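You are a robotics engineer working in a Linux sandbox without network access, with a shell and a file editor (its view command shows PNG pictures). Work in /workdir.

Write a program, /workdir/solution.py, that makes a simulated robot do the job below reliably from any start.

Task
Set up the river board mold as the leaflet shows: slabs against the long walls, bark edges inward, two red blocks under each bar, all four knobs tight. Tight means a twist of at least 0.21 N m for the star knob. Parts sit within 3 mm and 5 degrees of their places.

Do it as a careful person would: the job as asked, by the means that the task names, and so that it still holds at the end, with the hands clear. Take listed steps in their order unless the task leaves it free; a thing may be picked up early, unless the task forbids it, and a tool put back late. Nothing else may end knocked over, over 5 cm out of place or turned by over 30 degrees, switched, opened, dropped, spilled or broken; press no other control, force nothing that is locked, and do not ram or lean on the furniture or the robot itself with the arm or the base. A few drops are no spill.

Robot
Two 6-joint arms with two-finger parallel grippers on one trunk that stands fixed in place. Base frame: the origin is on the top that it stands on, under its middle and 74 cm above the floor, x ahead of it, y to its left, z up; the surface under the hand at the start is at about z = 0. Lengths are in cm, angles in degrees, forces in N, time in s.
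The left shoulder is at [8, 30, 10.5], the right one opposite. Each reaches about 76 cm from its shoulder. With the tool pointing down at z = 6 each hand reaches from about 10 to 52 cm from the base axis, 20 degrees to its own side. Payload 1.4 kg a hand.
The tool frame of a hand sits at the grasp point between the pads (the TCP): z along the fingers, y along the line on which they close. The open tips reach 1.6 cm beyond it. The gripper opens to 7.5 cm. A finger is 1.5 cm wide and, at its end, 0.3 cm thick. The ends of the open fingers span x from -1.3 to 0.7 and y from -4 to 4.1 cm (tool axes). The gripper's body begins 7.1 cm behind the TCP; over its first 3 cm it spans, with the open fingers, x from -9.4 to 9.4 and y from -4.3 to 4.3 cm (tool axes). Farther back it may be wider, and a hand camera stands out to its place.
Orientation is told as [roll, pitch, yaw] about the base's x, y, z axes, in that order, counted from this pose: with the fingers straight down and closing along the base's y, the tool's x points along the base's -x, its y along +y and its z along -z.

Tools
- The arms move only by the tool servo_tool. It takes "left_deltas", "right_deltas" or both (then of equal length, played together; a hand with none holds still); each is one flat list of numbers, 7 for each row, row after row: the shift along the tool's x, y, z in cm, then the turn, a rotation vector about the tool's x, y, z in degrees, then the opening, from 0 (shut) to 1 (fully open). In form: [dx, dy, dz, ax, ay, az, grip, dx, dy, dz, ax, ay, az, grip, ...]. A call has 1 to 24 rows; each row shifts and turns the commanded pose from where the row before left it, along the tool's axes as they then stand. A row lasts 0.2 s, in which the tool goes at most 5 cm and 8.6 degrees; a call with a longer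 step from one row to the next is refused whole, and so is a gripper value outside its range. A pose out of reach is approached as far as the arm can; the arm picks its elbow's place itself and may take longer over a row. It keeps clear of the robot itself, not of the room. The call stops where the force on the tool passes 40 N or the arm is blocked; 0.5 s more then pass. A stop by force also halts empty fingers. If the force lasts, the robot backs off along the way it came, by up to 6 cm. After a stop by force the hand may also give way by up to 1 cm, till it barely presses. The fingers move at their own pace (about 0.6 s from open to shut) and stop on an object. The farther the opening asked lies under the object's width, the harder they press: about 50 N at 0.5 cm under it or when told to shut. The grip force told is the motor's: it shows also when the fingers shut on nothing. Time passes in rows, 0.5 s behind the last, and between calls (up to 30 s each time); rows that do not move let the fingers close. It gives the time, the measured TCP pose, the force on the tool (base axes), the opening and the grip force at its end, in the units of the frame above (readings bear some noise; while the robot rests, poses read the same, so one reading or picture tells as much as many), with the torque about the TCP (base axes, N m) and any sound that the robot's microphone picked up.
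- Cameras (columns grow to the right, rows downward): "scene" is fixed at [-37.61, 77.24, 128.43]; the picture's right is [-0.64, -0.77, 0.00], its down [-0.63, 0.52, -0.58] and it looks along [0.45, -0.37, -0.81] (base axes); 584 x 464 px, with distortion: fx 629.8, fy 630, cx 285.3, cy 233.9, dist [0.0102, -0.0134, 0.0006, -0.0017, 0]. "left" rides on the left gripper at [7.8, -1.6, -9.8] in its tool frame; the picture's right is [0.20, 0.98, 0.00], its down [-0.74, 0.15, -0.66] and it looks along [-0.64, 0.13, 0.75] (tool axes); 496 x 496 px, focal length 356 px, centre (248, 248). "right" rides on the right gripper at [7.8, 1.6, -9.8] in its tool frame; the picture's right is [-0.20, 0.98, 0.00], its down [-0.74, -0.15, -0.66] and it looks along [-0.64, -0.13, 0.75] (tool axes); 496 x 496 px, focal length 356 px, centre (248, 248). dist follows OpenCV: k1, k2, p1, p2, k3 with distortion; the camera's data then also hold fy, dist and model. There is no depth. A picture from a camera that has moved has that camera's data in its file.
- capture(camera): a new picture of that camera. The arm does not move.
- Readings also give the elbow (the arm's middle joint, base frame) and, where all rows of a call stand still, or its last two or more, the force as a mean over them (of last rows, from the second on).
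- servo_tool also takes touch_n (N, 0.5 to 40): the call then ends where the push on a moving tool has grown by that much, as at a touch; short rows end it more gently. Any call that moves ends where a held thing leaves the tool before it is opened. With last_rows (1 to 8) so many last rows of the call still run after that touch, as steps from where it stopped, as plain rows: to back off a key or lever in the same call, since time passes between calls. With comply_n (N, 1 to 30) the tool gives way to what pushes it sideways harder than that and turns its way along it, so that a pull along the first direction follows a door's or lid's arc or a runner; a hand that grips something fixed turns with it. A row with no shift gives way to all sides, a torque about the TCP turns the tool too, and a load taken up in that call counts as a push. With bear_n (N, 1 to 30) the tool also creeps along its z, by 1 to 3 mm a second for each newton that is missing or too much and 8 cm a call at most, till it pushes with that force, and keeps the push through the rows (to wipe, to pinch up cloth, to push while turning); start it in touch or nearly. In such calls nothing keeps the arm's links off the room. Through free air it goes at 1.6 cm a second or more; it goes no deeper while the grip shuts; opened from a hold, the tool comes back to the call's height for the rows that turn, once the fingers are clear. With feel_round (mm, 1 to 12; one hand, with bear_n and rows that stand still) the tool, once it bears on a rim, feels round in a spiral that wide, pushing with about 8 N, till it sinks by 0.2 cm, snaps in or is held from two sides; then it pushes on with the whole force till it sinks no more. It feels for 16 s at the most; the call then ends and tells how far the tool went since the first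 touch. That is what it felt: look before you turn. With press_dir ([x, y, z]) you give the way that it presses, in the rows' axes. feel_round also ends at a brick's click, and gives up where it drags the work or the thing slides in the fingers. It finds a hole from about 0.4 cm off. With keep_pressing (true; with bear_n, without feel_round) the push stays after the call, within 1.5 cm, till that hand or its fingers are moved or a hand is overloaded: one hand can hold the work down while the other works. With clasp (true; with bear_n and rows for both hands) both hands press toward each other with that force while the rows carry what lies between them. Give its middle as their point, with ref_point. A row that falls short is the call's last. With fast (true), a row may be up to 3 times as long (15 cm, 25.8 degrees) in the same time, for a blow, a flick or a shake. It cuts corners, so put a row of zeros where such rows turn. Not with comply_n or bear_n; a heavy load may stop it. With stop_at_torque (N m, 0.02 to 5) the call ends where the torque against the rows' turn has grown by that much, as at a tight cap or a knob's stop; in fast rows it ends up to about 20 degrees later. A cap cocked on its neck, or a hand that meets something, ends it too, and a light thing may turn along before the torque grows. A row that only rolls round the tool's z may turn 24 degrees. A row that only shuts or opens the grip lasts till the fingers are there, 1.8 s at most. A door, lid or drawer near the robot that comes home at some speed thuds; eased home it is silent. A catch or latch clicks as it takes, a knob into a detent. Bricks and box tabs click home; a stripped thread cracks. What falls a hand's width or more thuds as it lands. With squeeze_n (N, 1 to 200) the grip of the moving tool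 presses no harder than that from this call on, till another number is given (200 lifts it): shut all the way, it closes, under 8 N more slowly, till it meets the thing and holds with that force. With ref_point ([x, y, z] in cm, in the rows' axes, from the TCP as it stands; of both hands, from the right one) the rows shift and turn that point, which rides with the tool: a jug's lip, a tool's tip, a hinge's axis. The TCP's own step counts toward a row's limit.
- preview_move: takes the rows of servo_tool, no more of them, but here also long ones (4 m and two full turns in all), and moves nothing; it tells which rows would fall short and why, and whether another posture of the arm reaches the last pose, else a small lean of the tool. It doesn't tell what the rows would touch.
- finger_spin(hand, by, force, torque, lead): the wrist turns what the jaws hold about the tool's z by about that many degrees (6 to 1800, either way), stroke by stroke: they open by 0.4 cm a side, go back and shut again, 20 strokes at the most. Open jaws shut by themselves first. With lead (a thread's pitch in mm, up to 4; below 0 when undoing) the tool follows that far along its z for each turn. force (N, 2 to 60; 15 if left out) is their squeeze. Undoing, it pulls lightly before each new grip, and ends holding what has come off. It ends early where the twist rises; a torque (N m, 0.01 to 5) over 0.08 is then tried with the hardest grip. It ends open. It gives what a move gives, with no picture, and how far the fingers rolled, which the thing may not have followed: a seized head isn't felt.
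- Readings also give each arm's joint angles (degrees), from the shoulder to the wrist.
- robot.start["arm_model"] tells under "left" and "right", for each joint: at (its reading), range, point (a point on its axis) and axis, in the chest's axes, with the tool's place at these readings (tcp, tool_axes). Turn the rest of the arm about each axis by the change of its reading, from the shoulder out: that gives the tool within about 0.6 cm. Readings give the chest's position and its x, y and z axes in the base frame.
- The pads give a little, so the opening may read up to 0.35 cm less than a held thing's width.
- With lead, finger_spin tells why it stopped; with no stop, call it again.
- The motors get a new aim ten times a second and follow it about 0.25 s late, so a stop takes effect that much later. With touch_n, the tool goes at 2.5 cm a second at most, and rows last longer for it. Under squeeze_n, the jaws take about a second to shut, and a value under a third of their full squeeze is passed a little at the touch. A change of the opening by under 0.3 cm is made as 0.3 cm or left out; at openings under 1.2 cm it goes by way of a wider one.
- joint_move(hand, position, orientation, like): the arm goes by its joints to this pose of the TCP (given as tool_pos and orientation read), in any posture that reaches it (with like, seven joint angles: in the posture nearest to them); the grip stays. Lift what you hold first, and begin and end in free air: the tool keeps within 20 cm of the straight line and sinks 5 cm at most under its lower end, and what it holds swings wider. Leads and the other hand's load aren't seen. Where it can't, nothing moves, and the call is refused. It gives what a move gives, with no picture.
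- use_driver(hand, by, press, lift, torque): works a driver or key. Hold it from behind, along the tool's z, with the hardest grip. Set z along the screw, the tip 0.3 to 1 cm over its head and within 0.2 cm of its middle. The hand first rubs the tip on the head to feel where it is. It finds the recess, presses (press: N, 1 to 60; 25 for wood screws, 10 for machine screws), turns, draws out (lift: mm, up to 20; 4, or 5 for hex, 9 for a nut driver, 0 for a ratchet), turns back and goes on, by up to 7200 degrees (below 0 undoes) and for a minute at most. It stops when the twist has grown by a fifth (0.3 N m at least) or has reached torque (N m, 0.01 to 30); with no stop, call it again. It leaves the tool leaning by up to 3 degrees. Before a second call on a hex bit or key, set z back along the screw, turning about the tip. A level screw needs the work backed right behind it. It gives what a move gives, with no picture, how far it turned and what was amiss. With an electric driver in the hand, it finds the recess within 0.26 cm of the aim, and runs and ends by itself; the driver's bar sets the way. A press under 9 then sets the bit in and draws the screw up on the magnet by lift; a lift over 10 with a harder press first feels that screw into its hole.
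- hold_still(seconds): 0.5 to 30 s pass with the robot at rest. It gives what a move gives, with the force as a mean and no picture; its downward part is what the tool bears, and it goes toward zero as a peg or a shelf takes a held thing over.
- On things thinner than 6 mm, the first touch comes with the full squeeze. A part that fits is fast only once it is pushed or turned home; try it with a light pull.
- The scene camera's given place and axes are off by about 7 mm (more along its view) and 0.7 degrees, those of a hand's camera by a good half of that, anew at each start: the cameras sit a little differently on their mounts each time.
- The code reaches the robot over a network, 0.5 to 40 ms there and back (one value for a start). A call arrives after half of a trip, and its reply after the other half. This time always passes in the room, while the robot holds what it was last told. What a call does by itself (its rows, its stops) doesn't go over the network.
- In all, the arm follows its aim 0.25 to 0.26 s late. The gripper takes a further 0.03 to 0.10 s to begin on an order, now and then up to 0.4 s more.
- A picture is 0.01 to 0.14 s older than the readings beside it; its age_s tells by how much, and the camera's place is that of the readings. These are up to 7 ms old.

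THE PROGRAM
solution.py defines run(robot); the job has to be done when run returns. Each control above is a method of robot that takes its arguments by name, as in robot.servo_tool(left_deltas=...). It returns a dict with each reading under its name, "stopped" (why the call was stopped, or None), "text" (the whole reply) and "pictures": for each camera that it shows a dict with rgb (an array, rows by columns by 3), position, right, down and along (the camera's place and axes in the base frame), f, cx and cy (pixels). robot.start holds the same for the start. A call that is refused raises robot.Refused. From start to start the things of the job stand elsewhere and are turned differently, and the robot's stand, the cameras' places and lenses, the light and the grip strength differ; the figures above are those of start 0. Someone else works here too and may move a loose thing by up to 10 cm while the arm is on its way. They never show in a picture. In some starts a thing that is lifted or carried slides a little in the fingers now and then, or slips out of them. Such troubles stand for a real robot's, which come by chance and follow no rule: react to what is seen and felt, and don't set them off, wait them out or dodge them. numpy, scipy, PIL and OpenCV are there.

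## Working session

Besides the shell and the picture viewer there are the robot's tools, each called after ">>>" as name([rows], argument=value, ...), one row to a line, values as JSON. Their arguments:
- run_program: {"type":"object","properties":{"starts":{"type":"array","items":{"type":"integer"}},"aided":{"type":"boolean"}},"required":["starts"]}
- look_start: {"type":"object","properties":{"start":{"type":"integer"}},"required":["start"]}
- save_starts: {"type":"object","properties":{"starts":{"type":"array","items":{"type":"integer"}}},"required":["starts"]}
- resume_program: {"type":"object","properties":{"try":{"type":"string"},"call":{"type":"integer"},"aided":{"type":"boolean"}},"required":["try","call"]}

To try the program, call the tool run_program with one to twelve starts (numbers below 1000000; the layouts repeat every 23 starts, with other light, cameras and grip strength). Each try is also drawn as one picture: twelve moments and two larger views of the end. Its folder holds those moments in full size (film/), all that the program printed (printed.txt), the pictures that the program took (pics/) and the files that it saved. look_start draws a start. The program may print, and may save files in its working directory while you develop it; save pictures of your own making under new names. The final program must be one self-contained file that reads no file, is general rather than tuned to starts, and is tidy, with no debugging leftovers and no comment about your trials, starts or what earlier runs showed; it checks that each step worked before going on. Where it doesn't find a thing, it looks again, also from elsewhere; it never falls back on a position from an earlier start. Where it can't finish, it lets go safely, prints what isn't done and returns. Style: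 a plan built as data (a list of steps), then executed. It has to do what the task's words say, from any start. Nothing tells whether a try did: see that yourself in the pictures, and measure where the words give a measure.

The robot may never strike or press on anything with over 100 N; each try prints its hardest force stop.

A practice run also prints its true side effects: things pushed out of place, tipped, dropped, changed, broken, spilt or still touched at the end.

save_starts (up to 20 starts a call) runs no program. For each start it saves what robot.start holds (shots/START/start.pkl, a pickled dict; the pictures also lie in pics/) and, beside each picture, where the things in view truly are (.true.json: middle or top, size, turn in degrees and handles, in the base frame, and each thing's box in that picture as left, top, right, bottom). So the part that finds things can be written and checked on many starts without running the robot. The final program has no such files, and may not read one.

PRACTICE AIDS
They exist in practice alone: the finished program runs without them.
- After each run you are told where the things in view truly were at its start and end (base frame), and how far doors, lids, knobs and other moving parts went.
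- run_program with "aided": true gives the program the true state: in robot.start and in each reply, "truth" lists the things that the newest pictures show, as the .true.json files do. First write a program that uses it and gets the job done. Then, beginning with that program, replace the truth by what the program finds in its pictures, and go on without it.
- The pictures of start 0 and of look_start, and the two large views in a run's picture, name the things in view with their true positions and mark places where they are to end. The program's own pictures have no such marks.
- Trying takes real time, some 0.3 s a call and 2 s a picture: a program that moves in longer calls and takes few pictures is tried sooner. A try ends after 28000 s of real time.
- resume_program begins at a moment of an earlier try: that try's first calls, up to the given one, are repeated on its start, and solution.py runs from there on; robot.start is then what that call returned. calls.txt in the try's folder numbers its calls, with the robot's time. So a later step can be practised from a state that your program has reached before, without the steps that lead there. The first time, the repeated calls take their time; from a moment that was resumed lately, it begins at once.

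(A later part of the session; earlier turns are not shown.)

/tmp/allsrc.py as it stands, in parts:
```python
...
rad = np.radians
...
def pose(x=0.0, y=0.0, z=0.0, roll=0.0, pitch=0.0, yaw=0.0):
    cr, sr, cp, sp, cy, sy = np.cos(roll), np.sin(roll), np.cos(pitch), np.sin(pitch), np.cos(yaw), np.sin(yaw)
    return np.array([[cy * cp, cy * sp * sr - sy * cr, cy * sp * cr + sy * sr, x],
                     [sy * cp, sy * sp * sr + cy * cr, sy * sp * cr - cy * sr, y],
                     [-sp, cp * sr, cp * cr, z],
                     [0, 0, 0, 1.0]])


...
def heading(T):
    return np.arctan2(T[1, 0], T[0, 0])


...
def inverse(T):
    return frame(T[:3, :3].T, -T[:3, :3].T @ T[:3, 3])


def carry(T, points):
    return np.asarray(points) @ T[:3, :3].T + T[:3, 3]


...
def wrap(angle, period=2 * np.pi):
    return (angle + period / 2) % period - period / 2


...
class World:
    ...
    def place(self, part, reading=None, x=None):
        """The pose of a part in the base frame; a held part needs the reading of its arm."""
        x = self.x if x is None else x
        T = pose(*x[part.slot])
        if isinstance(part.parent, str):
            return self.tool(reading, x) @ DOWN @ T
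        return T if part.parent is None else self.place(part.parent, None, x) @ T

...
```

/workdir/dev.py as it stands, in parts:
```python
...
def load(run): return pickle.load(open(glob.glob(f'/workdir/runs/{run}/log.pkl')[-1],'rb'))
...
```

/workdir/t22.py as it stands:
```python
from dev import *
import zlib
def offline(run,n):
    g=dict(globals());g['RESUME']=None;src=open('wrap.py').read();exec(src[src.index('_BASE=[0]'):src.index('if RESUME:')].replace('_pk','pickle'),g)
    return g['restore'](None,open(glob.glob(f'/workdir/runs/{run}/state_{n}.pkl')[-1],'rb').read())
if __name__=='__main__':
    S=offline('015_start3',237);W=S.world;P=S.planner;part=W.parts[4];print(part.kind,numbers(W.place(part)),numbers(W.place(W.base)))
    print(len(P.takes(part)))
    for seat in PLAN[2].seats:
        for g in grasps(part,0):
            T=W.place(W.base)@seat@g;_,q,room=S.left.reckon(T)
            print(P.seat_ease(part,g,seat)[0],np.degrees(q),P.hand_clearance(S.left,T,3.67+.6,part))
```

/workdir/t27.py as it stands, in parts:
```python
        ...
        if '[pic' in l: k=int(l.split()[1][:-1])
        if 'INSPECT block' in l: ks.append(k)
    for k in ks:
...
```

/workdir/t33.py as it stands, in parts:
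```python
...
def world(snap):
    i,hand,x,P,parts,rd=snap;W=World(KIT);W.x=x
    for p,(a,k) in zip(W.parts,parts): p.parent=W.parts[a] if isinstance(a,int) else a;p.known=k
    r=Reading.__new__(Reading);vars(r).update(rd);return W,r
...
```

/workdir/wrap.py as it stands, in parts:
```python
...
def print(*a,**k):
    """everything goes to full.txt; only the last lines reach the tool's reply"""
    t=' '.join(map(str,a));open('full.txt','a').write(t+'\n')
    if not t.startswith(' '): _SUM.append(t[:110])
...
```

>>> run_program(starts=[77,58,59,60,61,62,63,64,65,66,67,68], aided=true)

```text
start 77: the program ran to its end; ended at 2028 s after 1326 calls; force stops 0; side effects: none; picture: runs/034_start77/film.png
truly, at the start (base frame, cm): mold base middle [24.2, 26.9, 3.8], turned -87.0 degrees; long white wall middle [27.5, 46.3, 1.5], turned 2.0 degrees; yellow end wall middle [8.8, 57.3, 1.5], turned -59.0 degrees; clamp bar middle [34.8, 58.6, 0.5], turned -98.0 degrees; long white wall middle [31.6, 53.0, 1.5], turned -1.0 degrees; yellow end wall middle [37.9, 64.0, 1.5], turned -95.0 degrees; clamp bar middle [32.2, -9.2, 0.5], turned -94.0 degrees; dark walnut slab middle [30.6, 6.4, 0.9], turned -179.0 degrees; pale maple slab middle [34.3, -2.3, 0.9], turned 173.0 degrees; red block middle [10.7, 0.0, 0.6], turned 49.0 degrees; red block middle [14.9, -13.0, 0.6], turned -117.0 degrees; red block middle [23.8, -14.2, 0.6], turned -89.0 degrees; star knob middle [18.1, 64.6, 1.0], turned 163.0 degrees; star knob middle [5.1, -9.3, 1.0], turned -62.0 degrees; star knob middle [26.9, -23.1, 1.0], turned -117.0 degrees; green paint jar middle [38.0, -35.0, 5.1], turned -96.0 degrees
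truly, at the end (base frame, cm): mold base middle [24.1, 26.9, 3.8], turned -87.0 degrees; long white wall middle [17.1, 26.6, 3.7], turned 92.0 degrees; yellow end wall middle [23.6, 38.4, 3.7], turned -87.0 degrees; clamp bar middle [24.4, 21.0, 5.7], turned -88.0 degrees; long white wall middle [31.2, 27.2, 3.7], turned -87.0 degrees; yellow end wall middle [24.6, 15.4, 3.7], turned -88.0 degrees; clamp bar middle [23.9, 32.9, 5.7], turned -87.0 degrees; dark walnut slab middle [27.7, 27.1, 3.1], turned -87.0 degrees; pale maple slab middle [20.5, 26.9, 3.1], turned 92.0 degrees; red block middle [20.4, 20.7, 4.6], turned 171.0 degrees; red block middle [27.6, 33.0, 4.6], turned -54.0 degrees; red block middle [28.4, 21.1, 4.6], turned 64.0 degrees; red block middle [20.0, 32.7, 4.6], turned 36.0 degrees; star knob middle [16.8, 32.6, 7.1], turned -130.0 degrees; star knob middle [30.8, 33.3, 7.1], turned 30.0 degrees; star knob middle [17.4, 20.6, 7.1], turned -36.0 degrees
survey 17 [ 0.04 -0.19  0.37  1.62  0.82 -0.56] | Trouble with the long wall: the left arm was stopped: stopped in row 5 (left hand): the held thing left the to | SLID long wall [ 0.02  0.02 -1.22  0.01  0.03  0.  ] | Trouble with the long wall: the left arm was stopped: stopped in row 19 (left hand): the arm was blocked; the  | Trouble with the block: the block is off its place | Trouble with the block: the block does not get down to its place | The mold is set up. | calls 1327 pics 167 real 3936 robot 3836

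start 58: the program ran to its end; ended at 1737 s after 1020 calls; force stops 0; side effects: none; picture: runs/034_start58/film.png
truly, at the start (base frame, cm): mold base middle [32.0, 23.3, 3.8], turned -1.0 degrees; long white wall middle [28.3, 41.2, 1.5], turned -3.0 degrees; yellow end wall middle [13.1, 56.6, 1.5], turned -46.0 degrees; clamp bar middle [31.1, 57.5, 0.5], turned -102.0 degrees; long white wall middle [25.3, 46.6, 1.5], turned 0.0 degrees; yellow end wall middle [41.2, 70.6, 1.5], turned 178.0 degrees; clamp bar middle [37.4, -7.7, 0.5], turned -87.0 degrees; dark walnut slab middle [42.5, 7.1, 0.9], turned 171.0 degrees; pale maple slab middle [35.0, -2.4, 0.9], turned 180.0 degrees; red block middle [12.1, -14.7, 0.6], turned -106.0 degrees; red block middle [24.3, -16.9, 0.6], turned -99.0 degrees; red block middle [45.7, -14.5, 0.6], turned -74.0 degrees; red block middle [50.5, -5.4, 0.6], turned 95.0 degrees; star knob middle [23.0, 65.0, 1.0], turned -67.0 degrees; star knob middle [34.1, 72.0, 1.0], turned -11.0 degrees; star knob middle [20.7, -23.5, 1.0], turned -39.0 degrees
truly, at the end (base frame, cm): mold base middle [31.9, 23.2, 3.8], turned 0.0 degrees; long white wall middle [31.9, 30.3, 3.7], turned 0.0 degrees; yellow end wall middle [43.4, 23.1, 3.7], turned 0.0 degrees; clamp bar middle [25.9, 23.3, 5.7], turned 180.0 degrees; long white wall middle [31.9, 16.1, 3.7], turned 180.0 degrees; yellow end wall middle [20.4, 23.2, 3.7], turned 0.0 degrees; clamp bar middle [37.9, 23.1, 5.7], turned 180.0 degrees; dark walnut slab middle [31.9, 19.6, 3.1], turned 180.0 degrees; pale maple slab middle [32.1, 26.9, 3.1], turned 0.0 degrees; red block middle [25.9, 27.0, 4.6], turned -39.0 degrees; red block middle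 [25.8, 19.3, 4.6], turned -165.0 degrees; star knob middle [25.9, 16.2, 7.1], turned -63.0 degrees; star knob middle [25.9, 30.2, 7.1], turned 85.0 degrees; star knob middle [37.9, 30.2, 7.1], turned 89.0 degrees; star knob middle [37.9, 16.2, 7.1], turned 126.0 degrees; yellow paint jar middle [28.0, -37.0, 5.1], turned -112.0 degrees
survey 17 [-0.01 -0.35  0.38  1.8   0.57  4.07] | The mold is set up. | calls 1021 pics 135 real 3123 robot 3015

start 59: the program ran to its end; ended at 1897 s after 1181 calls; force stops 0; side effects: none; picture: runs/034_start59/film.png
truly, at the start (base frame, cm): mold base middle [33.7, 23.1, 3.8], turned -14.0 degrees; long white wall middle [35.0, 40.5, 1.5], turned 0.0 degrees; yellow end wall middle [23.3, 64.6, 1.5], turned 110.0 degrees; clamp bar middle [29.1, 51.4, 0.5], turned -97.0 degrees; long white wall middle [32.1, 45.3, 1.5], turned -2.0 degrees; yellow end wall middle [46.1, 63.7, 1.5], turned -19.0 degrees; clamp bar middle [42.5, -15.1, 0.5], turned 111.0 degrees; dark walnut slab middle [42.1, 2.0, 0.9], turned 169.0 degrees; pale maple slab middle [27.4, -6.7, 0.9], turned 179.0 degrees; red block middle [9.7, -16.6, 0.6], turned 141.0 degrees; red block middle [19.2, -15.9, 0.6], turned -129.0 degrees; red block middle [28.3, -13.4, 0.6], turned 5.0 degrees; red block middle [29.3, -19.8, 0.6], turned -146.0 degrees; star knob middle [22.0, 71.6, 1.0], turned 56.0 degrees; star knob middle [35.5, 57.2, 1.0], turned -172.0 degrees; star knob middle [26.1, -29.3, 1.0], turned -138.0 degrees
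truly, at the end (base frame, cm): mold base middle [33.7, 23.1, 3.8], turned -14.0 degrees; long white wall middle [32.1, 16.2, 3.7], turned 166.0 degrees; yellow end wall middle [22.5, 25.8, 3.7], turned -14.0 degrees; clamp bar middle [28.0, 24.6, 5.7], turned -14.0 degrees; long white wall middle [35.5, 29.9, 3.7], turned -14.0 degrees; yellow end wall middle [44.9, 20.1, 3.7], turned 166.0 degrees; clamp bar middle [39.6, 21.5, 5.7], turned -14.0 degrees; dark walnut slab middle [34.7, 26.6, 3.1], turned -14.0 degrees; pale maple slab middle [32.7, 19.6, 3.1], turned 166.0 degrees; red block middle [38.6, 17.7, 4.6], turned 38.0 degrees; red block middle [28.8, 28.2, 4.6], turned 127.0 degrees; red block middle [40.5, 25.4, 4.6], turned -129.0 degrees; red block middle [26.9, 20.8, 4.6], turned 171.0 degrees; star knob middle [29.6, 31.3, 7.1], turned -36.0 degrees; star knob middle [26.2, 17.8, 7.1], turned -132.0 degrees; star knob middle [41.2, 28.4, 7.1], turned 138.0 degrees
survey 17 [ 0.05 -0.02  0.06 -1.22  0.29  0.33] | Trouble with the block: the block is off its place | Trouble with the block: the block is off its place | MISSED knob 6.0 | MISSED knob 6.0 | The mold is set up. | calls 1182 pics 159 real 3540 robot 3429

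start 60: the program ran to its end; ended at 1921 s after 1250 calls; force stops 0; side effects: none; picture: runs/034_start60/film.png
truly, at the start (base frame, cm): mold base middle [36.0, 35.0, 3.8], turned -2.0 degrees; long white wall middle [28.9, 50.0, 1.5], turned 0.0 degrees; yellow end wall middle [25.2, 69.7, 1.5], turned -93.0 degrees; clamp bar middle [34.5, 63.2, 0.5], turned -84.0 degrees; long white wall middle [36.7, 56.2, 1.5], turned -3.0 degrees; yellow end wall middle [44.6, 76.4, 1.5], turned -54.0 degrees; clamp bar middle [42.4, -3.9, 0.5], turned -80.0 degrees; dark walnut slab middle [35.3, 15.9, 0.9], turned -172.0 degrees; pale maple slab middle [28.8, 3.9, 0.9], turned 0.0 degrees; red block middle [8.4, -1.4, 0.6], turned -107.0 degrees; red block middle [20.4, -8.3, 0.6], turned -70.0 degrees; red block middle [26.2, -1.6, 0.6], turned -29.0 degrees; red block middle [31.0, -5.8, 0.6], turned -173.0 degrees; star knob middle [23.3, 77.8, 1.0], turned -150.0 degrees; star knob middle [30.7, 79.4, 1.0], turned -148.0 degrees; star knob middle [8.9, -11.7, 1.0], turned -17.0 degrees
truly, at the end (base frame, cm): mold base middle [36.0, 35.0, 3.8], turned -2.0 degrees; long white wall middle [36.2, 42.1, 3.7], turned -2.0 degrees; yellow end wall middle [47.5, 34.6, 3.7], turned -2.0 degrees; clamp bar middle [42.0, 34.9, 5.7], turned -2.0 degrees; long white wall middle [35.7, 28.0, 3.7], turned 178.0 degrees; yellow end wall middle [24.5, 35.5, 3.7], turned -2.0 degrees; clamp bar middle [30.1, 35.2, 5.7], turned -2.0 degrees; dark walnut slab middle [35.9, 31.4, 3.1], turned 178.0 degrees; pale maple slab middle [36.1, 38.7, 3.1], turned -2.0 degrees; red block middle [30.0, 31.2, 4.6], turned 59.0 degrees; red block middle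 [30.1, 39.1, 4.6], turned 64.0 degrees; star knob middle [42.2, 41.8, 7.1], turned -83.0 degrees; star knob middle [30.3, 42.3, 7.1], turned 52.0 degrees; star knob middle [41.8, 27.8, 7.1], turned 20.0 degrees; yellow paint jar middle [28.0, -32.0, 5.1], turned -112.0 degrees; green paint jar middle [43.0, -30.0, 5.1], turned -96.0 degrees
survey 17 [-0.11 -0.07 -0.02 -1.99  0.59  0.21] | Trouble with the end wall: the end wall does not go in | Trouble with the bar: the left arm was stopped: stopped in row 8 (left hand): the held thing left the tool; th | The mold is set up. | calls 1251 pics 159 real 3709 robot 3595

start 61: the program ran to its end; ended at 1738 s after 1042 calls; force stops 0; side effects: none; picture: runs/034_start61/film.png
truly, at the start (base frame, cm): mold base middle [32.2, 24.6, 3.8], turned 173.0 degrees; long white wall middle [35.4, 41.7, 1.5], turned -2.0 degrees; yellow end wall middle [15.8, 49.8, 1.5], turned -165.0 degrees; clamp bar middle [36.6, 54.5, 0.5], turned 92.0 degrees; long white wall middle [35.0, 46.5, 1.5], turned 0.0 degrees; yellow end wall middle [43.5, 59.0, 1.5], turned -90.0 degrees; clamp bar middle [37.6, -13.5, 0.5], turned -84.0 degrees; dark walnut slab middle [34.2, 4.3, 0.9], turned -169.0 degrees; pale maple slab middle [45.6, -5.6, 0.9], turned 176.0 degrees; red block middle [14.3, -24.0, 0.6], turned 143.0 degrees; red block middle [22.2, -10.0, 0.6], turned -80.0 degrees; red block middle [21.4, -21.7, 0.6], turned 19.0 degrees; red block middle [34.7, -19.8, 0.6], turned -116.0 degrees; star knob middle [33.0, 72.3, 1.0], turned 146.0 degrees; star knob middle [32.1, 61.7, 1.0], turned 88.0 degrees; star knob middle [37.2, -28.1, 1.0], turned -103.0 degrees
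truly, at the end (base frame, cm): mold base middle [32.2, 24.6, 3.8], turned 173.0 degrees; long white wall middle [33.0, 31.6, 3.7], turned -7.0 degrees; yellow end wall middle [20.7, 25.9, 3.7], turned 173.0 degrees; clamp bar middle [26.2, 25.2, 5.7], turned -7.0 degrees; long white wall middle [31.3, 17.6, 3.7], turned 173.0 degrees; yellow end wall middle [43.7, 23.4, 3.7], turned 173.0 degrees; clamp bar middle [38.1, 23.9, 5.7], turned -7.0 degrees; dark walnut slab middle [31.5, 21.0, 3.1], turned 173.0 degrees; pale maple slab middle [32.6, 28.2, 3.1], turned -7.0 degrees; red block middle [38.6, 27.8, 4.6], turned 47.0 degrees; red block middle [26.6, 29.1, 4.6], turned 148.0 degrees; star knob middle [27.0, 32.2, 7.1], turned 34.0 degrees; star knob middle [25.5, 18.3, 7.1], turned 48.0 degrees; star knob middle [37.4, 17.0, 7.1], turned -123.0 degrees; star knob middle [39.0, 30.9, 7.1], turned 82.0 degrees; yellow paint jar middle [28.0, -42.0, 5.1], turned -112.0 degrees
survey 17 [ 0.34 -0.29 -0.18 -1.7   1.15 -0.2 ] | The mold is set up. | calls 1043 pics 140 real 3372 robot 3282

start 62: the program ran to its end; ended at 1956 s after 1271 calls; force stops 0; side effects: none; picture: runs/034_start62/film.png
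truly, at the start (base frame, cm): mold base middle [33.9, 32.1, 3.8], turned 19.0 degrees; long white wall middle [34.4, 50.6, 1.5], turned -1.0 degrees; yellow end wall middle [34.1, 71.7, 1.5], turned 85.0 degrees; clamp bar middle [35.0, 62.5, 0.5], turned -90.0 degrees; long white wall middle [33.7, 56.9, 1.5], turned 5.0 degrees; yellow end wall middle [47.0, 75.8, 1.5], turned 175.0 degrees; clamp bar middle [32.3, -4.5, 0.5], turned 75.0 degrees; dark walnut slab middle [33.0, 10.6, 0.9], turned 179.0 degrees; pale maple slab middle [34.6, 3.4, 0.9], turned -177.0 degrees; red block middle [12.1, 4.5, 0.6], turned 17.0 degrees; red block middle [37.1, -15.1, 0.6], turned -102.0 degrees; red block middle [27.9, -12.6, 0.6], turned -68.0 degrees; red block middle [50.4, 1.4, 0.6], turned -111.0 degrees; star knob middle [21.6, 74.8, 1.0], turned -158.0 degrees; star knob middle [30.2, 79.1, 1.0], turned -58.0 degrees; star knob middle [24.8, -17.6, 1.0], turned 97.0 degrees
truly, at the end (base frame, cm): mold base middle [33.9, 32.2, 3.8], turned 19.0 degrees; long white wall middle [31.7, 38.9, 3.7], turned 19.0 degrees; yellow end wall middle [45.0, 35.8, 3.7], turned 19.0 degrees; clamp bar middle [28.3, 30.3, 5.7], turned -161.0 degrees; long white wall middle [36.4, 25.5, 3.7], turned -161.0 degrees; yellow end wall middle [23.1, 28.3, 3.7], turned 19.0 degrees; clamp bar middle [39.7, 34.2, 5.7], turned 19.0 degrees; dark walnut slab middle [35.2, 28.7, 3.1], turned -161.0 degrees; pale maple slab middle [33.1, 35.7, 3.1], turned 19.0 degrees; red block middle [38.4, 38.0, 4.6], turned 7.0 degrees; star knob middle [41.9, 27.5, 7.1], turned -95.0 degrees; star knob middle [26.0, 36.8, 7.1], turned 40.0 degrees; star knob middle [30.6, 23.6, 7.1], turned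 -47.0 degrees; star knob middle [37.3, 40.7, 7.1], turned -74.0 degrees; yellow paint jar middle [28.0, -32.0, 5.1], turned -112.0 degrees; green paint jar middle [43.0, -30.0, 5.1], turned -96.0 degrees
survey 17 [-0.19 -0.24  0.34  1.56  0.42  2.36] | Trouble with the block: the block is off its place | Trouble with the block: the block is off its place | Trouble with the block: the block is off its place | Trouble with the bar: the bar does not go in | MISSED knob 5.94 | The mold is set up. | calls 1272 pics 175 real 3818 robot 3729

start 63: the program ran to its end; ended at 1685 s after 1029 calls; force stops 0; side effects: none; picture: runs/034_start63/film.png
truly, at the start (base frame, cm): mold base middle [32.3, 27.4, 3.8], turned 166.0 degrees; long white wall middle [23.4, 48.8, 1.5], turned -1.0 degrees; yellow end wall middle [35.8, 72.6, 1.5], turned -85.0 degrees; clamp bar middle [35.7, 62.4, 0.5], turned -83.0 degrees; long white wall middle [31.4, 55.2, 1.5], turned -4.0 degrees; yellow end wall middle [41.9, 66.7, 1.5], turned -90.0 degrees; clamp bar middle [36.6, -2.9, 0.5], turned -91.0 degrees; dark walnut slab middle [35.9, 10.0, 0.9], turned 178.0 degrees; pale maple slab middle [29.9, 3.4, 0.9], turned -178.0 degrees; red block middle [10.3, -5.2, 0.6], turned -107.0 degrees; red block middle [17.9, -3.9, 0.6], turned -121.0 degrees; red block middle [48.7, -2.9, 0.6], turned 98.0 degrees; red block middle [58.4, -5.8, 0.6], turned 164.0 degrees; star knob middle [5.0, 65.6, 1.0], turned 110.0 degrees; star knob middle [42.3, 77.6, 1.0], turned 101.0 degrees; star knob middle [28.4, -16.8, 1.0], turned -125.0 degrees
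truly, at the end (base frame, cm): mold base middle [32.3, 27.4, 3.8], turned 167.0 degrees; long white wall middle [33.8, 34.3, 3.7], turned -13.0 degrees; yellow end wall middle [43.4, 24.9, 3.7], turned -13.0 degrees; clamp bar middle [26.4, 28.8, 5.7], turned 167.0 degrees; long white wall middle [30.6, 20.6, 3.7], turned 166.0 degrees; yellow end wall middle [21.0, 30.2, 3.7], turned -13.0 degrees; clamp bar middle [38.1, 26.0, 5.7], turned 166.0 degrees; dark walnut slab middle [32.9, 31.0, 3.1], turned -13.0 degrees; pale maple slab middle [31.3, 23.9, 3.1], turned 166.0 degrees; red block middle [27.3, 32.7, 4.6], turned -154.0 degrees; red block middle [39.1, 30.1, 4.6], turned -119.0 degrees; star knob middle [24.8, 22.0, 7.1], turned 127.0 degrees; star knob middle [36.5, 19.2, 7.1], turned 128.0 degrees; star knob middle [28.0, 35.6, 7.1], turned -78.0 degrees; star knob middle [39.7, 32.8, 7.1], turned 155.0 degrees; yellow paint jar middle [28.0, -32.0, 5.1], turned -112.0 degrees
survey 17 [ 0.81  0.07 -0.1  -2.45  0.48  3.48] | Trouble with the block: the block is off its place | The mold is set up. | calls 1030 pics 145 real 3143 robot 3030

start 64: the program ran to its end; ended at 1656 s after 966 calls; force stops 0; side effects: none; picture: runs/034_start64/film.png
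truly, at the start (base frame, cm): mold base middle [31.8, 30.1, 3.8], turned 2.0 degrees; long white wall middle [31.2, 44.4, 1.5], turned 2.0 degrees; yellow end wall middle [5.7, 47.7, 1.5], turned -38.0 degrees; clamp bar middle [30.7, 56.9, 0.5], turned -92.0 degrees; long white wall middle [32.7, 51.5, 1.5], turned 4.0 degrees; yellow end wall middle [35.3, 67.5, 1.5], turned 19.0 degrees; clamp bar middle [33.8, -10.1, 0.5], turned -91.0 degrees; dark walnut slab middle [24.4, 5.4, 0.9], turned 5.0 degrees; pale maple slab middle [27.3, -2.1, 0.9], turned 180.0 degrees; red block middle [4.7, -7.6, 0.6], turned -161.0 degrees; red block middle [17.2, -9.6, 0.6], turned -95.0 degrees; red block middle [36.6, -22.7, 0.6], turned 115.0 degrees; red block middle [53.5, -1.5, 0.6], turned 21.0 degrees; star knob middle [4.9, 67.7, 1.0], turned -169.0 degrees; star knob middle [19.4, 62.6, 1.0], turned -97.0 degrees; star knob middle [19.4, -21.9, 1.0], turned 46.0 degrees
truly, at the end (base frame, cm): mold base middle [31.8, 30.2, 3.8], turned 2.0 degrees; long white wall middle [31.6, 37.2, 3.7], turned 2.0 degrees; yellow end wall middle [43.3, 30.4, 3.7], turned -178.0 degrees; clamp bar middle [37.8, 30.3, 5.7], turned -178.0 degrees; long white wall middle [32.0, 23.1, 3.7], turned -178.0 degrees; yellow end wall middle [20.3, 29.8, 3.7], turned 2.0 degrees; clamp bar middle [25.8, 29.9, 5.7], turned 2.0 degrees; dark walnut slab middle [31.6, 33.8, 3.1], turned 2.0 degrees; pale maple slab middle [31.7, 26.5, 3.1], turned -178.0 degrees; red block middle [37.8, 26.6, 4.6], turned 113.0 degrees; star knob middle [38.0, 23.4, 7.1], turned 79.0 degrees; star knob middle [26.0, 22.9, 7.1], turned -169.0 degrees; yellow paint jar middle [23.0, -37.0, 5.1], turned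 -112.0 degrees; green paint jar middle [38.0, -35.0, 5.1], turned -96.0 degrees; leaflet middle [60.2, 27.4, 13.3], turned -89.0 degrees; red paint jar middle [50.0, 61.0, 5.1], turned -89.0 degrees
survey 17 [ 0.45 -0.02  0.   -2.34  2.76  3.63] | MISSED block 5.41 | The mold is set up. | calls 967 pics 132 real 2958 robot 2840

start 65: the program ran to its end; ended at 1588 s after 980 calls; force stops 0; side effects: none; picture: runs/034_start65/film.png
truly, at the start (base frame, cm): mold base middle [33.5, 30.4, 3.8], turned 79.0 degrees; long white wall middle [33.5, 51.1, 1.5], turned 1.0 degrees; yellow end wall middle [10.6, 64.7, 1.5], turned -53.0 degrees; clamp bar middle [35.6, 62.6, 0.5], turned -91.0 degrees; long white wall middle [34.2, 56.4, 1.5], turned -178.0 degrees; yellow end wall middle [36.2, 76.7, 1.5], turned -6.0 degrees; clamp bar middle [38.0, -5.4, 0.5], turned -83.0 degrees; dark walnut slab middle [32.4, 9.1, 0.9], turned -180.0 degrees; pale maple slab middle [31.4, 2.0, 0.9], turned 180.0 degrees; red block middle [13.0, -1.6, 0.6], turned -139.0 degrees; red block middle [25.9, -3.4, 0.6], turned -72.0 degrees; red block middle [33.0, -13.6, 0.6], turned -58.0 degrees; red block middle [40.8, -14.6, 0.6], turned 17.0 degrees; star knob middle [22.1, 69.7, 1.0], turned 172.0 degrees; star knob middle [25.6, 78.4, 1.0], turned 172.0 degrees; star knob middle [19.3, -12.6, 1.0], turned 102.0 degrees
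truly, at the end (base frame, cm): mold base middle [33.5, 30.4, 3.8], turned 79.0 degrees; long white wall middle [40.4, 29.1, 3.7], turned -101.0 degrees; yellow end wall middle [35.7, 41.8, 3.7], turned -101.0 degrees; clamp bar middle [34.6, 36.3, 5.7], turned -101.0 degrees; long white wall middle [26.5, 31.8, 3.7], turned 79.0 degrees; yellow end wall middle [31.2, 19.1, 3.7], turned -101.0 degrees; clamp bar middle [32.4, 24.4, 5.7], turned -101.0 degrees; dark walnut slab middle [37.1, 29.8, 3.1], turned -101.0 degrees; pale maple slab middle [29.9, 31.2, 3.1], turned 79.0 degrees; red block middle [30.6, 37.0, 4.6], turned -84.0 degrees; red block middle [38.5, 35.6, 4.6], turned -70.0 degrees; star knob middle [41.5, 34.9, 7.1], turned -145.0 degrees; star knob middle [25.4, 25.8, 7.1], turned 130.0 degrees; star knob middle [27.7, 37.6, 7.1], turned 25.0 degrees; yellow paint jar middle [28.0, -32.0, 5.1], turned -112.0 degrees; green paint jar middle [43.0, -30.0, 5.1], turned -96.0 degrees
survey 17 [ 0.19 -0.06 -0.13 -2.75 -2.63 -0.08] | Trouble with the block: the block is off its place | The mold is set up. | calls 981 pics 138 real 3136 robot 3059

start 66: the program ran to its end; ended at 1732 s after 1067 calls; force stops 0; side effects: none; picture: runs/034_start66/film.png
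truly, at the start (base frame, cm): mold base middle [37.8, 30.9, 3.8], turned -88.0 degrees; long white wall middle [36.2, 51.6, 1.5], turned -3.0 degrees; yellow end wall middle [38.2, 60.4, 1.5], turned -89.0 degrees; clamp bar middle [32.0, 64.8, 0.5], turned -92.0 degrees; long white wall middle [35.0, 56.5, 1.5], turned 0.0 degrees; yellow end wall middle [46.3, 73.2, 1.5], turned -162.0 degrees; clamp bar middle [42.5, -4.0, 0.5], turned -98.0 degrees; dark walnut slab middle [34.7, 10.9, 0.9], turned -178.0 degrees; pale maple slab middle [41.4, 3.3, 0.9], turned -179.0 degrees; red block middle [21.8, -1.8, 0.6], turned 173.0 degrees; red block middle [31.2, -9.2, 0.6], turned -104.0 degrees; red block middle [45.3, -10.7, 0.6], turned -110.0 degrees; red block middle [26.4, -0.5, 0.6], turned -52.0 degrees; star knob middle [19.6, 76.8, 1.0], turned 101.0 degrees; star knob middle [28.3, 80.1, 1.0], turned 170.0 degrees; star knob middle [15.6, -20.4, 1.0], turned -176.0 degrees
truly, at the end (base frame, cm): mold base middle [37.8, 30.9, 3.8], turned -88.0 degrees; long white wall middle [30.7, 30.7, 3.7], turned 92.0 degrees; yellow end wall middle [37.4, 42.5, 3.7], turned -88.0 degrees; clamp bar middle [37.5, 37.0, 5.7], turned -88.0 degrees; long white wall middle [44.8, 31.2, 3.7], turned -88.0 degrees; yellow end wall middle [38.4, 19.5, 3.7], turned 92.0 degrees; clamp bar middle [38.1, 25.0, 5.7], turned -88.0 degrees; dark walnut slab middle [41.4, 31.1, 3.1], turned -88.0 degrees; pale maple slab middle [34.1, 30.9, 3.1], turned 92.0 degrees; red block middle [33.6, 36.8, 4.6], turned 176.0 degrees; red block middle [41.8, 25.1, 4.6], turned -101.0 degrees; red block middle [34.1, 24.8, 4.6], turned -49.0 degrees; star knob middle [44.5, 37.2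, 7.1], turned 126.0 degrees; star knob middle [45.0, 25.2, 7.1], turned -164.0 degrees; star knob middle [30.5, 36.7, 7.1], turned -84.0 degrees; star knob middle [31.0, 24.7, 7.1], turned -169.0 degrees
survey 17 [ 0.47 -0.41  0.02  0.36  1.92 -4.66] | The mold is set up. | calls 1068 pics 146 real 3423 robot 3304

start 67: the program ran to its end; ended at 1685 s after 1054 calls; force stops 0; side effects: none; picture: runs/034_start67/film.png
truly, at the start (base frame, cm): mold base middle [32.1, 27.5, 3.8], turned -178.0 degrees; long white wall middle [33.9, 42.5, 1.5], turned 1.0 degrees; yellow end wall middle [9.4, 64.5, 1.5], turned 96.0 degrees; clamp bar middle [23.2, 55.9, 0.5], turned -83.0 degrees; long white wall middle [30.0, 49.0, 1.5], turned -5.0 degrees; yellow end wall middle [36.9, 66.5, 1.5], turned 24.0 degrees; dark walnut slab middle [38.2, 12.4, 0.9], turned -175.0 degrees; pale maple slab middle [34.4, 2.3, 0.9], turned -172.0 degrees; red block middle [21.4, -10.9, 0.6], turned 84.0 degrees; red block middle [16.1, -1.4, 0.6], turned -74.0 degrees; red block middle [33.0, -13.0, 0.6], turned 89.0 degrees; star knob middle [15.9, 76.3, 1.0], turned -75.0 degrees; star knob middle [28.9, 81.7, 1.0], turned -136.0 degrees; star knob middle [9.1, -13.5, 1.0], turned -148.0 degrees; star knob middle [23.9, -18.3, 1.0], turned 20.0 degrees; green paint jar middle [43.0, -30.0, 5.1], turned -96.0 degrees
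truly, at the end (base frame, cm): mold base middle [32.1, 27.6, 3.8], turned -178.0 degrees; long white wall middle [31.9, 34.6, 3.7], turned 2.0 degrees; yellow end wall middle [43.7, 28.0, 3.7], turned -178.0 degrees; clamp bar middle [38.2, 27.7, 5.7], turned 2.0 degrees; long white wall middle [32.3, 20.5, 3.7], turned -178.0 degrees; yellow end wall middle [20.7, 27.0, 3.7], turned -178.0 degrees; clamp bar middle [26.1, 27.4, 5.7], turned -178.0 degrees; dark walnut slab middle [32.2, 23.9, 3.1], turned -178.0 degrees; pale maple slab middle [32.2, 31.2, 3.1], turned 2.0 degrees; red block middle [38.2, 24.0, 4.6], turned 176.0 degrees; red block middle [26.4, 23.4, 4.6], turned 169.0 degrees; red block middle [38.0, 31.6, 4.6], turned -125.0 degrees; star knob middle [38.4, 20.7, 7.1], turned -173.0 degrees; star knob middle [26.4, 20.4, 7.1], turned -127.0 degrees; star knob middle [37.9, 34.7, 7.1], turned -86.0 degrees; star knob middle [25.9, 34.4, 7.1], turned -41.0 degrees
survey 17 [ 0.31  0.03  0.15  0.15  3.15 -1.14] | Trouble with the long wall: the left arm was stopped: stopped in row 4 (left hand): the held thing left the to | Trouble with the block: the block is off its place | MISSED knob 5.97 | The mold is set up. | calls 1055 pics 142 real 3217 robot 3111

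start 68: the program ran to its end; ended at 1687 s after 1050 calls; force stops 0; side effects: none; picture: runs/034_start68/film.png
truly, at the start (base frame, cm): mold base middle [34.2, 25.4, 3.8], turned 2.0 degrees; long white wall middle [29.7, 46.3, 1.5], turned 25.0 degrees; clamp bar middle [34.0, 64.4, 0.5], turned -89.0 degrees; long white wall middle [25.6, 57.1, 1.5], turned -1.0 degrees; yellow end wall middle [38.4, 77.6, 1.5], turned 175.0 degrees; clamp bar middle [32.3, -8.4, 0.5], turned 73.0 degrees; dark walnut slab middle [33.5, 9.9, 0.9], turned -178.0 degrees; pale maple slab middle [42.3, 1.2, 0.9], turned 168.0 degrees; red block middle [21.6, -1.4, 0.6], turned -96.0 degrees; red block middle [20.1, -6.0, 0.6], turned 122.0 degrees; red block middle [37.3, -19.7, 0.6], turned -162.0 degrees; red block middle [30.7, -19.7, 0.6], turned 116.0 degrees; star knob middle [24.5, 72.5, 1.0], turned 114.0 degrees; star knob middle [30.4, 74.4, 1.0], turned -102.0 degrees; star knob middle [19.9, -19.6, 1.0], turned -30.0 degrees; star knob middle [46.2, -11.3, 1.0], turned -91.0 degrees
truly, at the end (base frame, cm): mold base middle [34.2, 25.4, 3.8], turned 2.0 degrees; long white wall middle [33.9, 32.4, 3.7], turned 2.0 degrees; yellow end wall middle [22.7, 24.8, 3.7], turned -178.0 degrees; clamp bar middle [40.2, 25.5, 5.7], turned -178.0 degrees; long white wall middle [34.5, 18.3, 3.7], turned -178.0 degrees; yellow end wall middle [45.8, 25.7, 3.7], turned -178.0 degrees; clamp bar middle [28.2, 25.1, 5.7], turned 2.0 degrees; dark walnut slab middle [34.3, 21.7, 3.1], turned -178.0 degrees; pale maple slab middle [34.3, 29.0, 3.1], turned 2.0 degrees; red block middle [40.3, 29.5, 4.6], turned -176.0 degrees; red block middle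 [40.4, 21.5, 4.6], turned 88.0 degrees; star knob middle [40.5, 18.6, 7.1], turned 131.0 degrees; star knob middle [27.9, 32.1, 7.1], turned 146.0 degrees; star knob middle [28.5, 18.1, 7.1], turned 8.0 degrees; star knob middle [39.9, 32.6, 7.1], turned -38.0 degrees; yellow paint jar middle [28.0, -32.0, 5.1], turned -112.0 degrees
survey 17 [ 0.12 -0.05 -0.18 -0.41  0.63  1.12] | Trouble with the block: the block is off its place | The mold is set up. | calls 1051 pics 143 real 3133 robot 3018
```

```bash
cd /workdir; ls runs/034_start77 | head -30; for s in 77 58 59 60 61 62 63 64 65 66 67 68; do echo "== $s"; grep -a 'INSPECT block\|laid' runs/034_start$s/full.txt | tail -n +3 | sed 's/array//g;s/true//;s/INSPECT block/I/' | tr -s ' ' | cut -c1-110; done | head -150
```

```text
calls.txt
film
film.png
full.txt
log.pkl
pics
printed.txt
solution.py
state_1188.pkl
state_127.pkl
state_140.pkl
state_180.pkl
state_245.pkl
state_303.pkl
state_348.pkl
state_406.pkl
state_457.pkl
state_48.pkl
state_481.pkl
state_528.pkl
state_530.pkl
state_56.pkl
state_576.pkl
state_586.pkl
state_59.pkl
state_609.pkl
state_631.pkl
state_652.pkl
state_691.pkl
state_791.pkl
== 77
 laid [-0.1 -0.78 1.78] ('', ([0.62, 1.02, 1.2 ]))
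 I [-0.39 0.7 0.13] [0.39 0.7 0.13] ('', ([1.16, 1.86, 0.2 ]))
 laid [-0.17 0.79 0.71] ('', ([-1.22, 0.28, 1.2 ]))
 I [-1.19 1.39 0.14] [1.19 1.39 0.14] ('', ([-1.67, 1.17, 0.2 ]))
 laid [-0.87 0.2 2.1 ] ('', ([-0.87, -0.3 , 1.2 ]))
 I [-2.13 -0.76 0.15] [2.13 0.76 0.15] ('', ([-1.76, -0.76, 0.2 ]))
 laid [ 0.49 -8.39 9.32] ('', ([ 0.79, -6.23, 0.2 ]))
 laid [-0.45 -0.28 1.25] ('', ([-0.87, -0.3 , 0.2 ]))
 I [-1.16 -0.02 0.15] [1.16 0.02 0.15] ('', ([-0.43, 1.04, 0.2 ]))
 laid [0.19 0.48 0.28] ('', ([0.49, 0.98, 0.2 ]))
 I [0.71 0.56 0.11] [0.71 0.56 0.11] ('', ([0.49, 0.98, 0.2 ]))
== 58
 laid [-0.29 0.42 2.05] ('', ([-0.67, 0.04, 1.2 ]))
 I [-1.03 0.86 0.06] [1.03 0.86 0.06] ('', ([-1.71, 2.02, 0.2 ]))
 laid [-0.29 -0.8 1.01] ('', ([ 0.12, -0.29, 1.2 ]))
 I [-1.75 -0.93 0.09] [1.75 0.93 0.09] ('', ([-2.1 , -0.46, 0.2 ]))
 laid [0.49 0.29 0.72] ('', ([-0.05, 0.69, 1.2 ]))
 I [-0.28 0.76 0.12] [0.28 0.76 0.12] ('', ([-0.05, 0.69, 0.2 ]))
 laid [ 0.79 -0.72 1.01] ('', ([ 1.08, -1.31, 2.2 ]))
 I [-0.4 -0.78 0.12] [0.4 0.78 0.12] ('', ([ 0.06, -0.33, 0.2 ]))
== 59
 laid [0.6 0.2 1.18] ('', ([1.54, 0.61, 1.2 ]))
 I [ 1.15 -0.07 0.13] [1.15 0.07 0.13] ('', ([1.54, 0.61, 0.2 ]))
 laid [-0.23 1.1 2.99] ('', ([2.1 , 1.33, 0.2 ]))
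 I [0.43 3.91 0.09] [0.43 3.91 0.09] ('', ([1.37, 4.24, 0.2 ]))
 laid [-0.48 -0.01 1.53] ('', ([-0.7, 1.2, 1.2]))
 I [-0.55 0.49 0.14] [0.55 0.49 0.14] ('', ([-0.7, 1.2, 0.2]))
 laid [0.63 0.16 1.85] ('', ([ 2.33, -1.47, 0.2 ]))
 I [ 1.71 -1.06 0.12] [1.71 1.06 0.12] ('', ([ 2.33, -1.47, 0.2 ]))
 laid [-0.44 -0.71 1.24] ('', ([ 0.22, -0.73, 0.2 ]))
 I [-0.56 -0.25 0.13] [0.56 0.25 0.13] ('', ([ 0.22, -0.73, 0.2 ]))
 laid [-1.21 0.67 3.25] ('', ([1.13, 1.09, 0.2 ]))
 I [0.53 0.06 0.14] [0.53 0.06 0.14] ('', ([1.37, 0.12, 0.2 ]))
== 60
 laid [-0.09 0. 1.71] ('', ([ 0.07, -0.34, 0.2 ]))
 I [-0.43 0.03 0.07] [0.43 0.03 0.07] ('', ([-0.78, -0.87, 0.2 ]))
 laid [ 0.17 -0.12 1.98] ('', ([-0.07, -1.33, 1.2 ]))
 I [-0.43 -0.92 0.12] [0.43 0.92 0.12] ('', ([-1.07, -1.36, 0.2 ]))
 laid [-0.24 -0.6 1.09] ('', ([-1.01, -1.64, 2.2 ]))
 I [-1.28 -0.68 0.09] [1.28 0.68 0.09] ('', ([-1.01, -1.64, 0.2 ]))
 laid [0.35 0.34 0.06] ('', ([-0.26, 0.55, 1.2 ]))
 I [1.01 0.21 0.06] [1.01 0.21 0.06] ('', ([ 0.27, -0.3 , 0.2 ]))
== 61
 laid [ 0.09 -0.19 0.73] ('', ([-1.68, 0.49, 0.2 ]))
 I [-0.37 0.77 0.12] [0.37 0.77 0.12] ('', ([-0.68, 0.62, 0.2 ]))
 laid [0.12 0.76 1.04] ('', ([1.07, 1.16, 0.2 ]))
 I [-1.74 0.11 0.15] [1.74 0.11 0.15] ('', ([-1.91, 0.79, 0.2 ]))
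 laid [-0.65 -0.37 0.38] ('', ([-0.56, -0.38, 1.2 ]))
 I [0.8 0.16 0.06] [0.8 0.16 0.06] ('', ([ 0.43, -0.25, 0.2 ]))
 laid [-0.48 0.08 0.67] ('', ([ 1.16, -1.07, 0.2 ]))
 I [0.59 0.22 0.08] [0.59 0.22 0.08] ('', ([ 1.16, -1.07, 0.2 ]))
== 62
 laid [0.26 0.18 0.53] ('', ([-1.32, 1.36, 1.2 ]))
 I [-0.66 0.71 0.08] [0.66 0.71 0.08] ('', ([-1.32, 1.36, 0.2 ]))
 laid [0.05 0.78 0.46] ('', ([-1.9 , 1.09, 1.2 ]))
 I [-2.48 -0.58 0.08] [2.48 0.58 0.08] ('', ([-3.67, -0.28, 0.2 ]))
 laid [0.94 0.31 1.63] ('', ([2.49, 2.35, 0.2 ]))
 I [1.69 1.24 0.15] [1.69 1.24 0.15] ('', ([2.49, 2.35, 0.2 ]))
 laid [-0.62 0.53 1.55] ('', ([0.5 , 0.44, 0.2 ]))
 I [ 0.34 -0.34 0.17] [0.34 0.34 0.17] ('', ([0.5 , 0.44, 0.2 ]))
 laid [-0.14 1.5 1.96] ('', ([0.06, 1.47, 1.2 ]))
 I [-0.06 2.93 0.1 ] [0.06 2.93 0.1 ] ('', ([-1.3 , 3.24, 0.2 ]))
 laid [0.56 0.68 1.53] ('', ([1.22, 1.73, 1.2 ]))
 I [1.49 0.67 0.15] [1.49 0.67 0.15] ('', ([2.17, 1.41, 0.2 ]))
 laid [0.56 0.75 1.95] ('', ([0.06, 1.47, 1.2 ]))
 I [1.35 1.27 0.11] [1.35 1.27 0.11] ('', ([1.04, 1.66, 0.2 ]))
== 63
 laid [ 0.09 -0.22 1.3 ] ('', ([ 1.09, -1.13, 1.2 ]))
 I [ 0.79 -0.42 0.12] [0.79 0.42 0.12] ('', ([ 1.09, -1.13, 0.2 ]))
 laid [ 0.74 -0.49 0.74] ('', ([ 1.44, -0.31, 0.2 ]))
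 I [ 1.42 -0.48 0.08] [1.42 0.48 0.08] ('', ([ 0.47, -0.55, 0.2 ]))
 laid [-0.11 -0.66 1.41] ('', ([ 2.6 , -0.52, 0.2 ]))
 I [ 2.44 -0.85 0.15] [2.44 0.85 0.15] ('', ([2.88, 0.44, 0.2 ]))
 laid [ 0.4 -0.71 1.92] ('', ([3.65, 0.55, 1.2 ]))
 I [ 1.58 -0.26 0.14] [1.58 0.26 0.14] ('', ([2.68, 0.31, 0.2 ]))
 laid [0.66 0.09 0.86] ('', ([0.95, 0.99, 0.2 ]))
 I [0.48 0.28 0.14] [0.48 0.28 0.14] ('', ([0.95, 0.99, 0.2 ]))
== 64
 laid [-0.59 0.29 0.5 ] ('', ([-0.64, 1.14, 1.2 ]))
 I [-0.21 0.94 0.08] [0.21 0.94 0.08] ('', ([-0.64, 1.14, 0.2 ]))
 laid [0.1 0.19 0.7 ] ('', ([0.08, 0.39, 1.2 ]))
 I [1.27 0.86 0.13] [1.27 0.86 0.13] ('', ([0.08, 0.39, 0.2 ]))
 laid [ 0.52 -0.67 0.83] ('', ([0.89, 0.29, 1.2 ]))
 I [0.62 0.61 0.08] [0.62 0.61 0.08] ('', ([0.89, 0.29, 0.2 ]))
 laid [-0.65 0.02 0.65] ('', ([0.08, 0.39, 0.2 ]))
 I [-0.5 0.72 0.11] [0.5 0.72 0.11] ('', ([0.08, 0.39, 0.2 ]))
== 65
 laid [0.39 0.83 1.55] ('', ([1.17, 2. , 1.2 ]))
 I [0.71 1.21 0.13] [0.71 1.21 0.13] ('', ([1.17, 2. , 0.2 ]))
 laid [-0.75 -0.15 0.64] ('', ([-1.08, -0.56, 1.2 ]))
 I [-0.93 -0.56 0.11] [0.93 0.56 0.11] ('', ([-1.08, -0.56, 0.2 ]))
 laid [0.18 0.51 1.63] ('', ([2.12, 0.97, 0.2 ]))
 I [2.08 0.92 0.15] [2.08 0.92 0.15] ('', ([ 2.31, -0.01, 0.2 ]))
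 laid [ 0.05 -0.27 0.47] ('', ([ 0.29, -0.62, 0.2 ]))
 I [ 0.61 -0.17 0.13] [0.61 0.17 0.13] ('', ([ 0.29, -0.62, 0.2 ]))
 laid [-0.48 1.01 0.62] ('', ([0.16, 0.59, 0.2 ]))
 I [0.08 1.1 0.13] [0.08 1.1 0.13] ('', ([0.16, 0.59, 0.2 ]))
== 66
 laid [0.63 0.41 1.35] ('', ([0.08, 0.39, 0.2 ]))
 I [0.3 0.22 0.07] [0.3 0.22 0.07] ('', ([-0.92, 0.43, 0.2 ]))
 laid [ 0.09 -0.48 1.63] ('', ([-0.14, -0.67, 0.2 ]))
 I [ 0.83 -0.45 0.11] [0.83 0.45 0.11] ('', ([ 0.86, -0.71, 0.2 ]))
 laid [0.45 0.45 1.3 ] ('', ([-0.05, 0.6 , 1.2 ]))
 I [-0.64 0.19 0.11] [0.64 0.19 0.11] ('', ([-1.05, 0.64, 0.2 ]))
 laid [0.96 0.07 1.49] ('', ([0.19, 0.92, 1.2 ]))
 I [0.67 0.91 0.12] [0.67 0.91 0.12] ('', ([1.04, 0.39, 0.2 ]))
== 67
 laid [-0.44 -0.05 1.32] ('', ([-0.34, 0.5 , 1.2 ]))
 I [0.09 0.76 0.14] [0.09 0.76 0.14] ('', ([-0.81, 1.38, 0.2 ]))
 laid [ 0.76 -0.3 1.21] ('', ([0.89, 0.29, 2.2 ]))
 I [1.23 0.25 0.15] [1.23 0.25 0.15] ('', ([1.89, 0.26, 0.2 ]))
 laid [0.71 2.26 1.95] ('', ([2. , 3.26, 0.2 ]))
 I [2.79 1.86 0.1 ] [2.79 1.86 0.1 ] ('', ([1.96, 2.26, 0.2 ]))
 laid [-0.54 -0.12 1.91] ('', ([1.08, 0.36, 1.2 ]))
 I [0.78 0.45 0.13] [0.78 0.45 0.13] ('', ([1.08, 0.36, 0.2 ]))
 laid [-0.04 -0.63 1.19] ('', ([-1.14, -0.64, 1.2 ]))
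 I [ 0.01 -0.73 0.11] [0.01 0.73 0.11] ('', ([-0.11, 0.33, 0.2 ]))
== 68
 laid [0.19 0.66 1.25] ('', ([1.08, 0.36, 0.2 ]))
 I [0.72 0.49 0.11] [0.72 0.49 0.11] ('', ([0.08, 0.39, 0.2 ]))
 laid [-0.18 1.45 2.1 ] ('', ([1.93, 1.26, 0.2 ]))
 I [0.92 3.95 0.13] [0.92 3.95 0.13] ('', ([2. , 3.26, 0.2 ]))
 laid [-0.3 -0.17 1.28] ('', ([ 1.59, -1.55, 0.2 ]))
 I [ 1.01 -1.25 0.18] [1.01 1.25 0.18] ('', ([ 1.59, -1.55, 0.2 ]))
 laid [0.26 0.69 1.19] ('', ([1.95, 0.53, 0.2 ]))
 I [1.17 0.4 0.14] [1.17 0.4 0.14] ('', ([1.95, 0.53, 0.2 ]))
 laid [-0.78 0.03 0.69] ('', ([-1.89, -0.26, 1.2 ]))
 I [-1.24 0.36 0.08] [1.24 0.36 0.08] ('', ([-0.86, 0.71, 0.2 ]))
```

```bash
cd /workdir; cat > t50.py <<'E'
"""true errors of the parts in the last pictures of aided runs"""
from t22 import *
def things(r):
    T=r.get('truth') if isinstance(r,dict) else None
    return (T['things'] if isinstance(T,dict) else T) or []
def last_state(run): return max(int(f.split('_')[-1][:-4]) for f in glob.glob(f'/workdir/runs/{run}/state_*.pkl'))
def errs(run):
    L=load(run);n0=None
    fr=[things(l[2]) for l in L if things(l[2])]
    seats={'red block':[(x,y) for x in(-6,6) for y in(-3.9,3.9)],'slab':[(0,-3.6),(0,3.6)],'yellow end wall':[(-11.5,0),(11.5,0)],'long white wall':[(0,-7),(0,7)],'clamp bar':[(-6,0),(6,0)]}
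    b=[t for F in fr for t in F if t['name']=='mold base'][-1]
    S=offline(run,last_state(run));y=heading(S.world.place(S.world.base));y0=rad(b['yaw']);y=y0+np.clip(wrap(y-y0,np.pi),-rad(.5),rad(.5))
    B=inverse(pose(*b['centre'][:2],0,yaw=y));out=[]
    for k,SS in seats.items():
        o=[]
        for s in SS:
            e=None
            for i,F in enumerate(fr):
                for t in F:
                    if k in t['name'] and t['centre'][2]>2.5:
                        d=carry(B,t['centre'])[:2]-s
                        if np.linalg.norm(d)<1.5: e=(np.linalg.norm(d)*10,len(fr)-i)
            o.append('%.1f%s'%(e[0],'*' if e[1]>250 else '') if e else '?')
        out.append(k.split()[-1]+' '+' '.join(o))
    print(run,' | '.join(out))
for r in sys.argv[1:]:
    for f in sorted(glob.glob(f'runs/{r}')): errs(f[5:])
E
timeout 550 python3 t50.py '034_*' '030_*'
```

```text
034_start58 block 1.0 1.0 1.0 1.4 | slab 0.0 2.2 | wall 0.0 1.0 | wall 1.0 1.0 | bar 1.0 1.0
034_start59 block 0.7 1.2 1.8 0.7 | slab 1.4 1.4 | wall 0.6 2.6 | wall 1.2 1.3 | bar 1.4 1.8
034_start60 block 1.2 0.4 2.0 0.7 | slab 0.0 1.0 | wall 1.8 0.8 | wall 1.1 1.0 | bar 1.0 0.7
034_start61 block 0.1 2.3 1.0 4.0 | slab 0.2 2.9 | wall 1.3 0.7 | wall 0.5 1.2 | bar 0.6 0.9
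034_start62 block 2.1 1.8 1.2 1.9 | slab 1.5 4.1 | wall 1.0 3.3 | wall 2.0 1.6 | bar 1.1 1.4
034_start63 block 3.1 1.5 1.3 2.0 | slab 2.6 1.6 | wall 2.0 1.6 | wall 1.6 0.7 | bar 0.3 0.7
034_start64 block 0.9 0.6 1.6 1.4 | slab 2.6 0.6 | wall 0.4 2.4 | wall 1.3 0.7 | bar 0.7 1.3
034_start65 block 0.9 1.8 1.0 2.8 | slab 1.4 1.1 | wall 0.3 1.6 | wall 1.0 1.4 | bar 1.5 1.0
034_start66 block 0.9 1.4 0.9 1.6 | slab 1.9 0.5 | wall 1.4 1.4 | wall 1.5 0.1 | bar 1.1 1.0
034_start67 block 1.8 0.7 0.7 1.3 | slab 2.6 1.2 | wall 1.5 1.3 | wall 1.1 1.5 | bar 1.9 0.6
034_start68 block 1.6 1.6 2.5 2.7 | slab 1.1 2.5 | wall 1.3 2.0 | wall 1.1 0.1 | bar 0.5 1.5
034_start77 block 0.8 1.4 0.9 1.2 | slab 1.7 0.3 | wall 0.4 0.4 | wall 0.3 1.1 | bar 0.8 1.0
030_start46 block 0.3 0.7 2.1 1.3 | slab 0.8 0.8 | wall 1.0 0.3 | wall 0.8 0.7 | bar 1.6 0.7
030_start47 block 0.6 1.4 0.2 0.9 | slab 0.2 1.2 | wall 2.1 1.0 | wall 0.5 1.3 | bar 1.4 0.3
030_start48 block 0.6 0.4 0.4* 1.1 | slab 0.1 1.4 | wall 1.0 1.4 | wall 1.2 1.3 | bar 1.1 1.2
030_start49 block 2.6 1.2 1.2 1.1 | slab 1.3 0.6 | wall 1.2 2.5 | wall 1.4 0.4 | bar 0.4 1.0
030_start50 block 1.1 1.7 3.2 2.0 | slab 1.6 0.6 | wall 1.5 0.5 | wall 1.2 0.4 | bar 1.0 0.1
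030_start51 block 1.7 0.7 0.9 1.6 | slab 0.6 1.2 | wall 1.5 1.0 | wall 2.3 1.1 | bar 1.2 1.0
030_start52 block 1.4 1.6 0.8 2.6 | slab 1.0 0.3 | wall 1.0 2.0 | wall 1.1 0.6 | bar 1.1 0.5
030_start53 block 1.4 0.6 0.7 2.2 | slab 2.0 1.5 | wall 1.6 1.3 | wall 1.7 1.5 | bar 1.3 1.5
030_start54 block 1.3 1.1 2.1 0.3 | slab 1.0 0.2 | wall 0.7 1.3 | wall 1.3 0.8 | bar 1.1 0.1
030_start55 block 2.2 1.4 1.1 0.8 | slab 1.0 1.3 | wall 2.5 2.5 | wall 1.1 1.7 | bar 0.2 0.2
030_start56 block 1.9 1.1 1.0 0.5 | slab 1.2 1.3 | wall 0.5 2.0 | wall 0.8 0.8 | bar 0.3 0.3
030_start57 block 0.6 0.4 1.8 1.6 | slab 1.1 1.5 | wall 2.2 1.0 | wall 1.2 1.0 | bar 1.1 0.4
```

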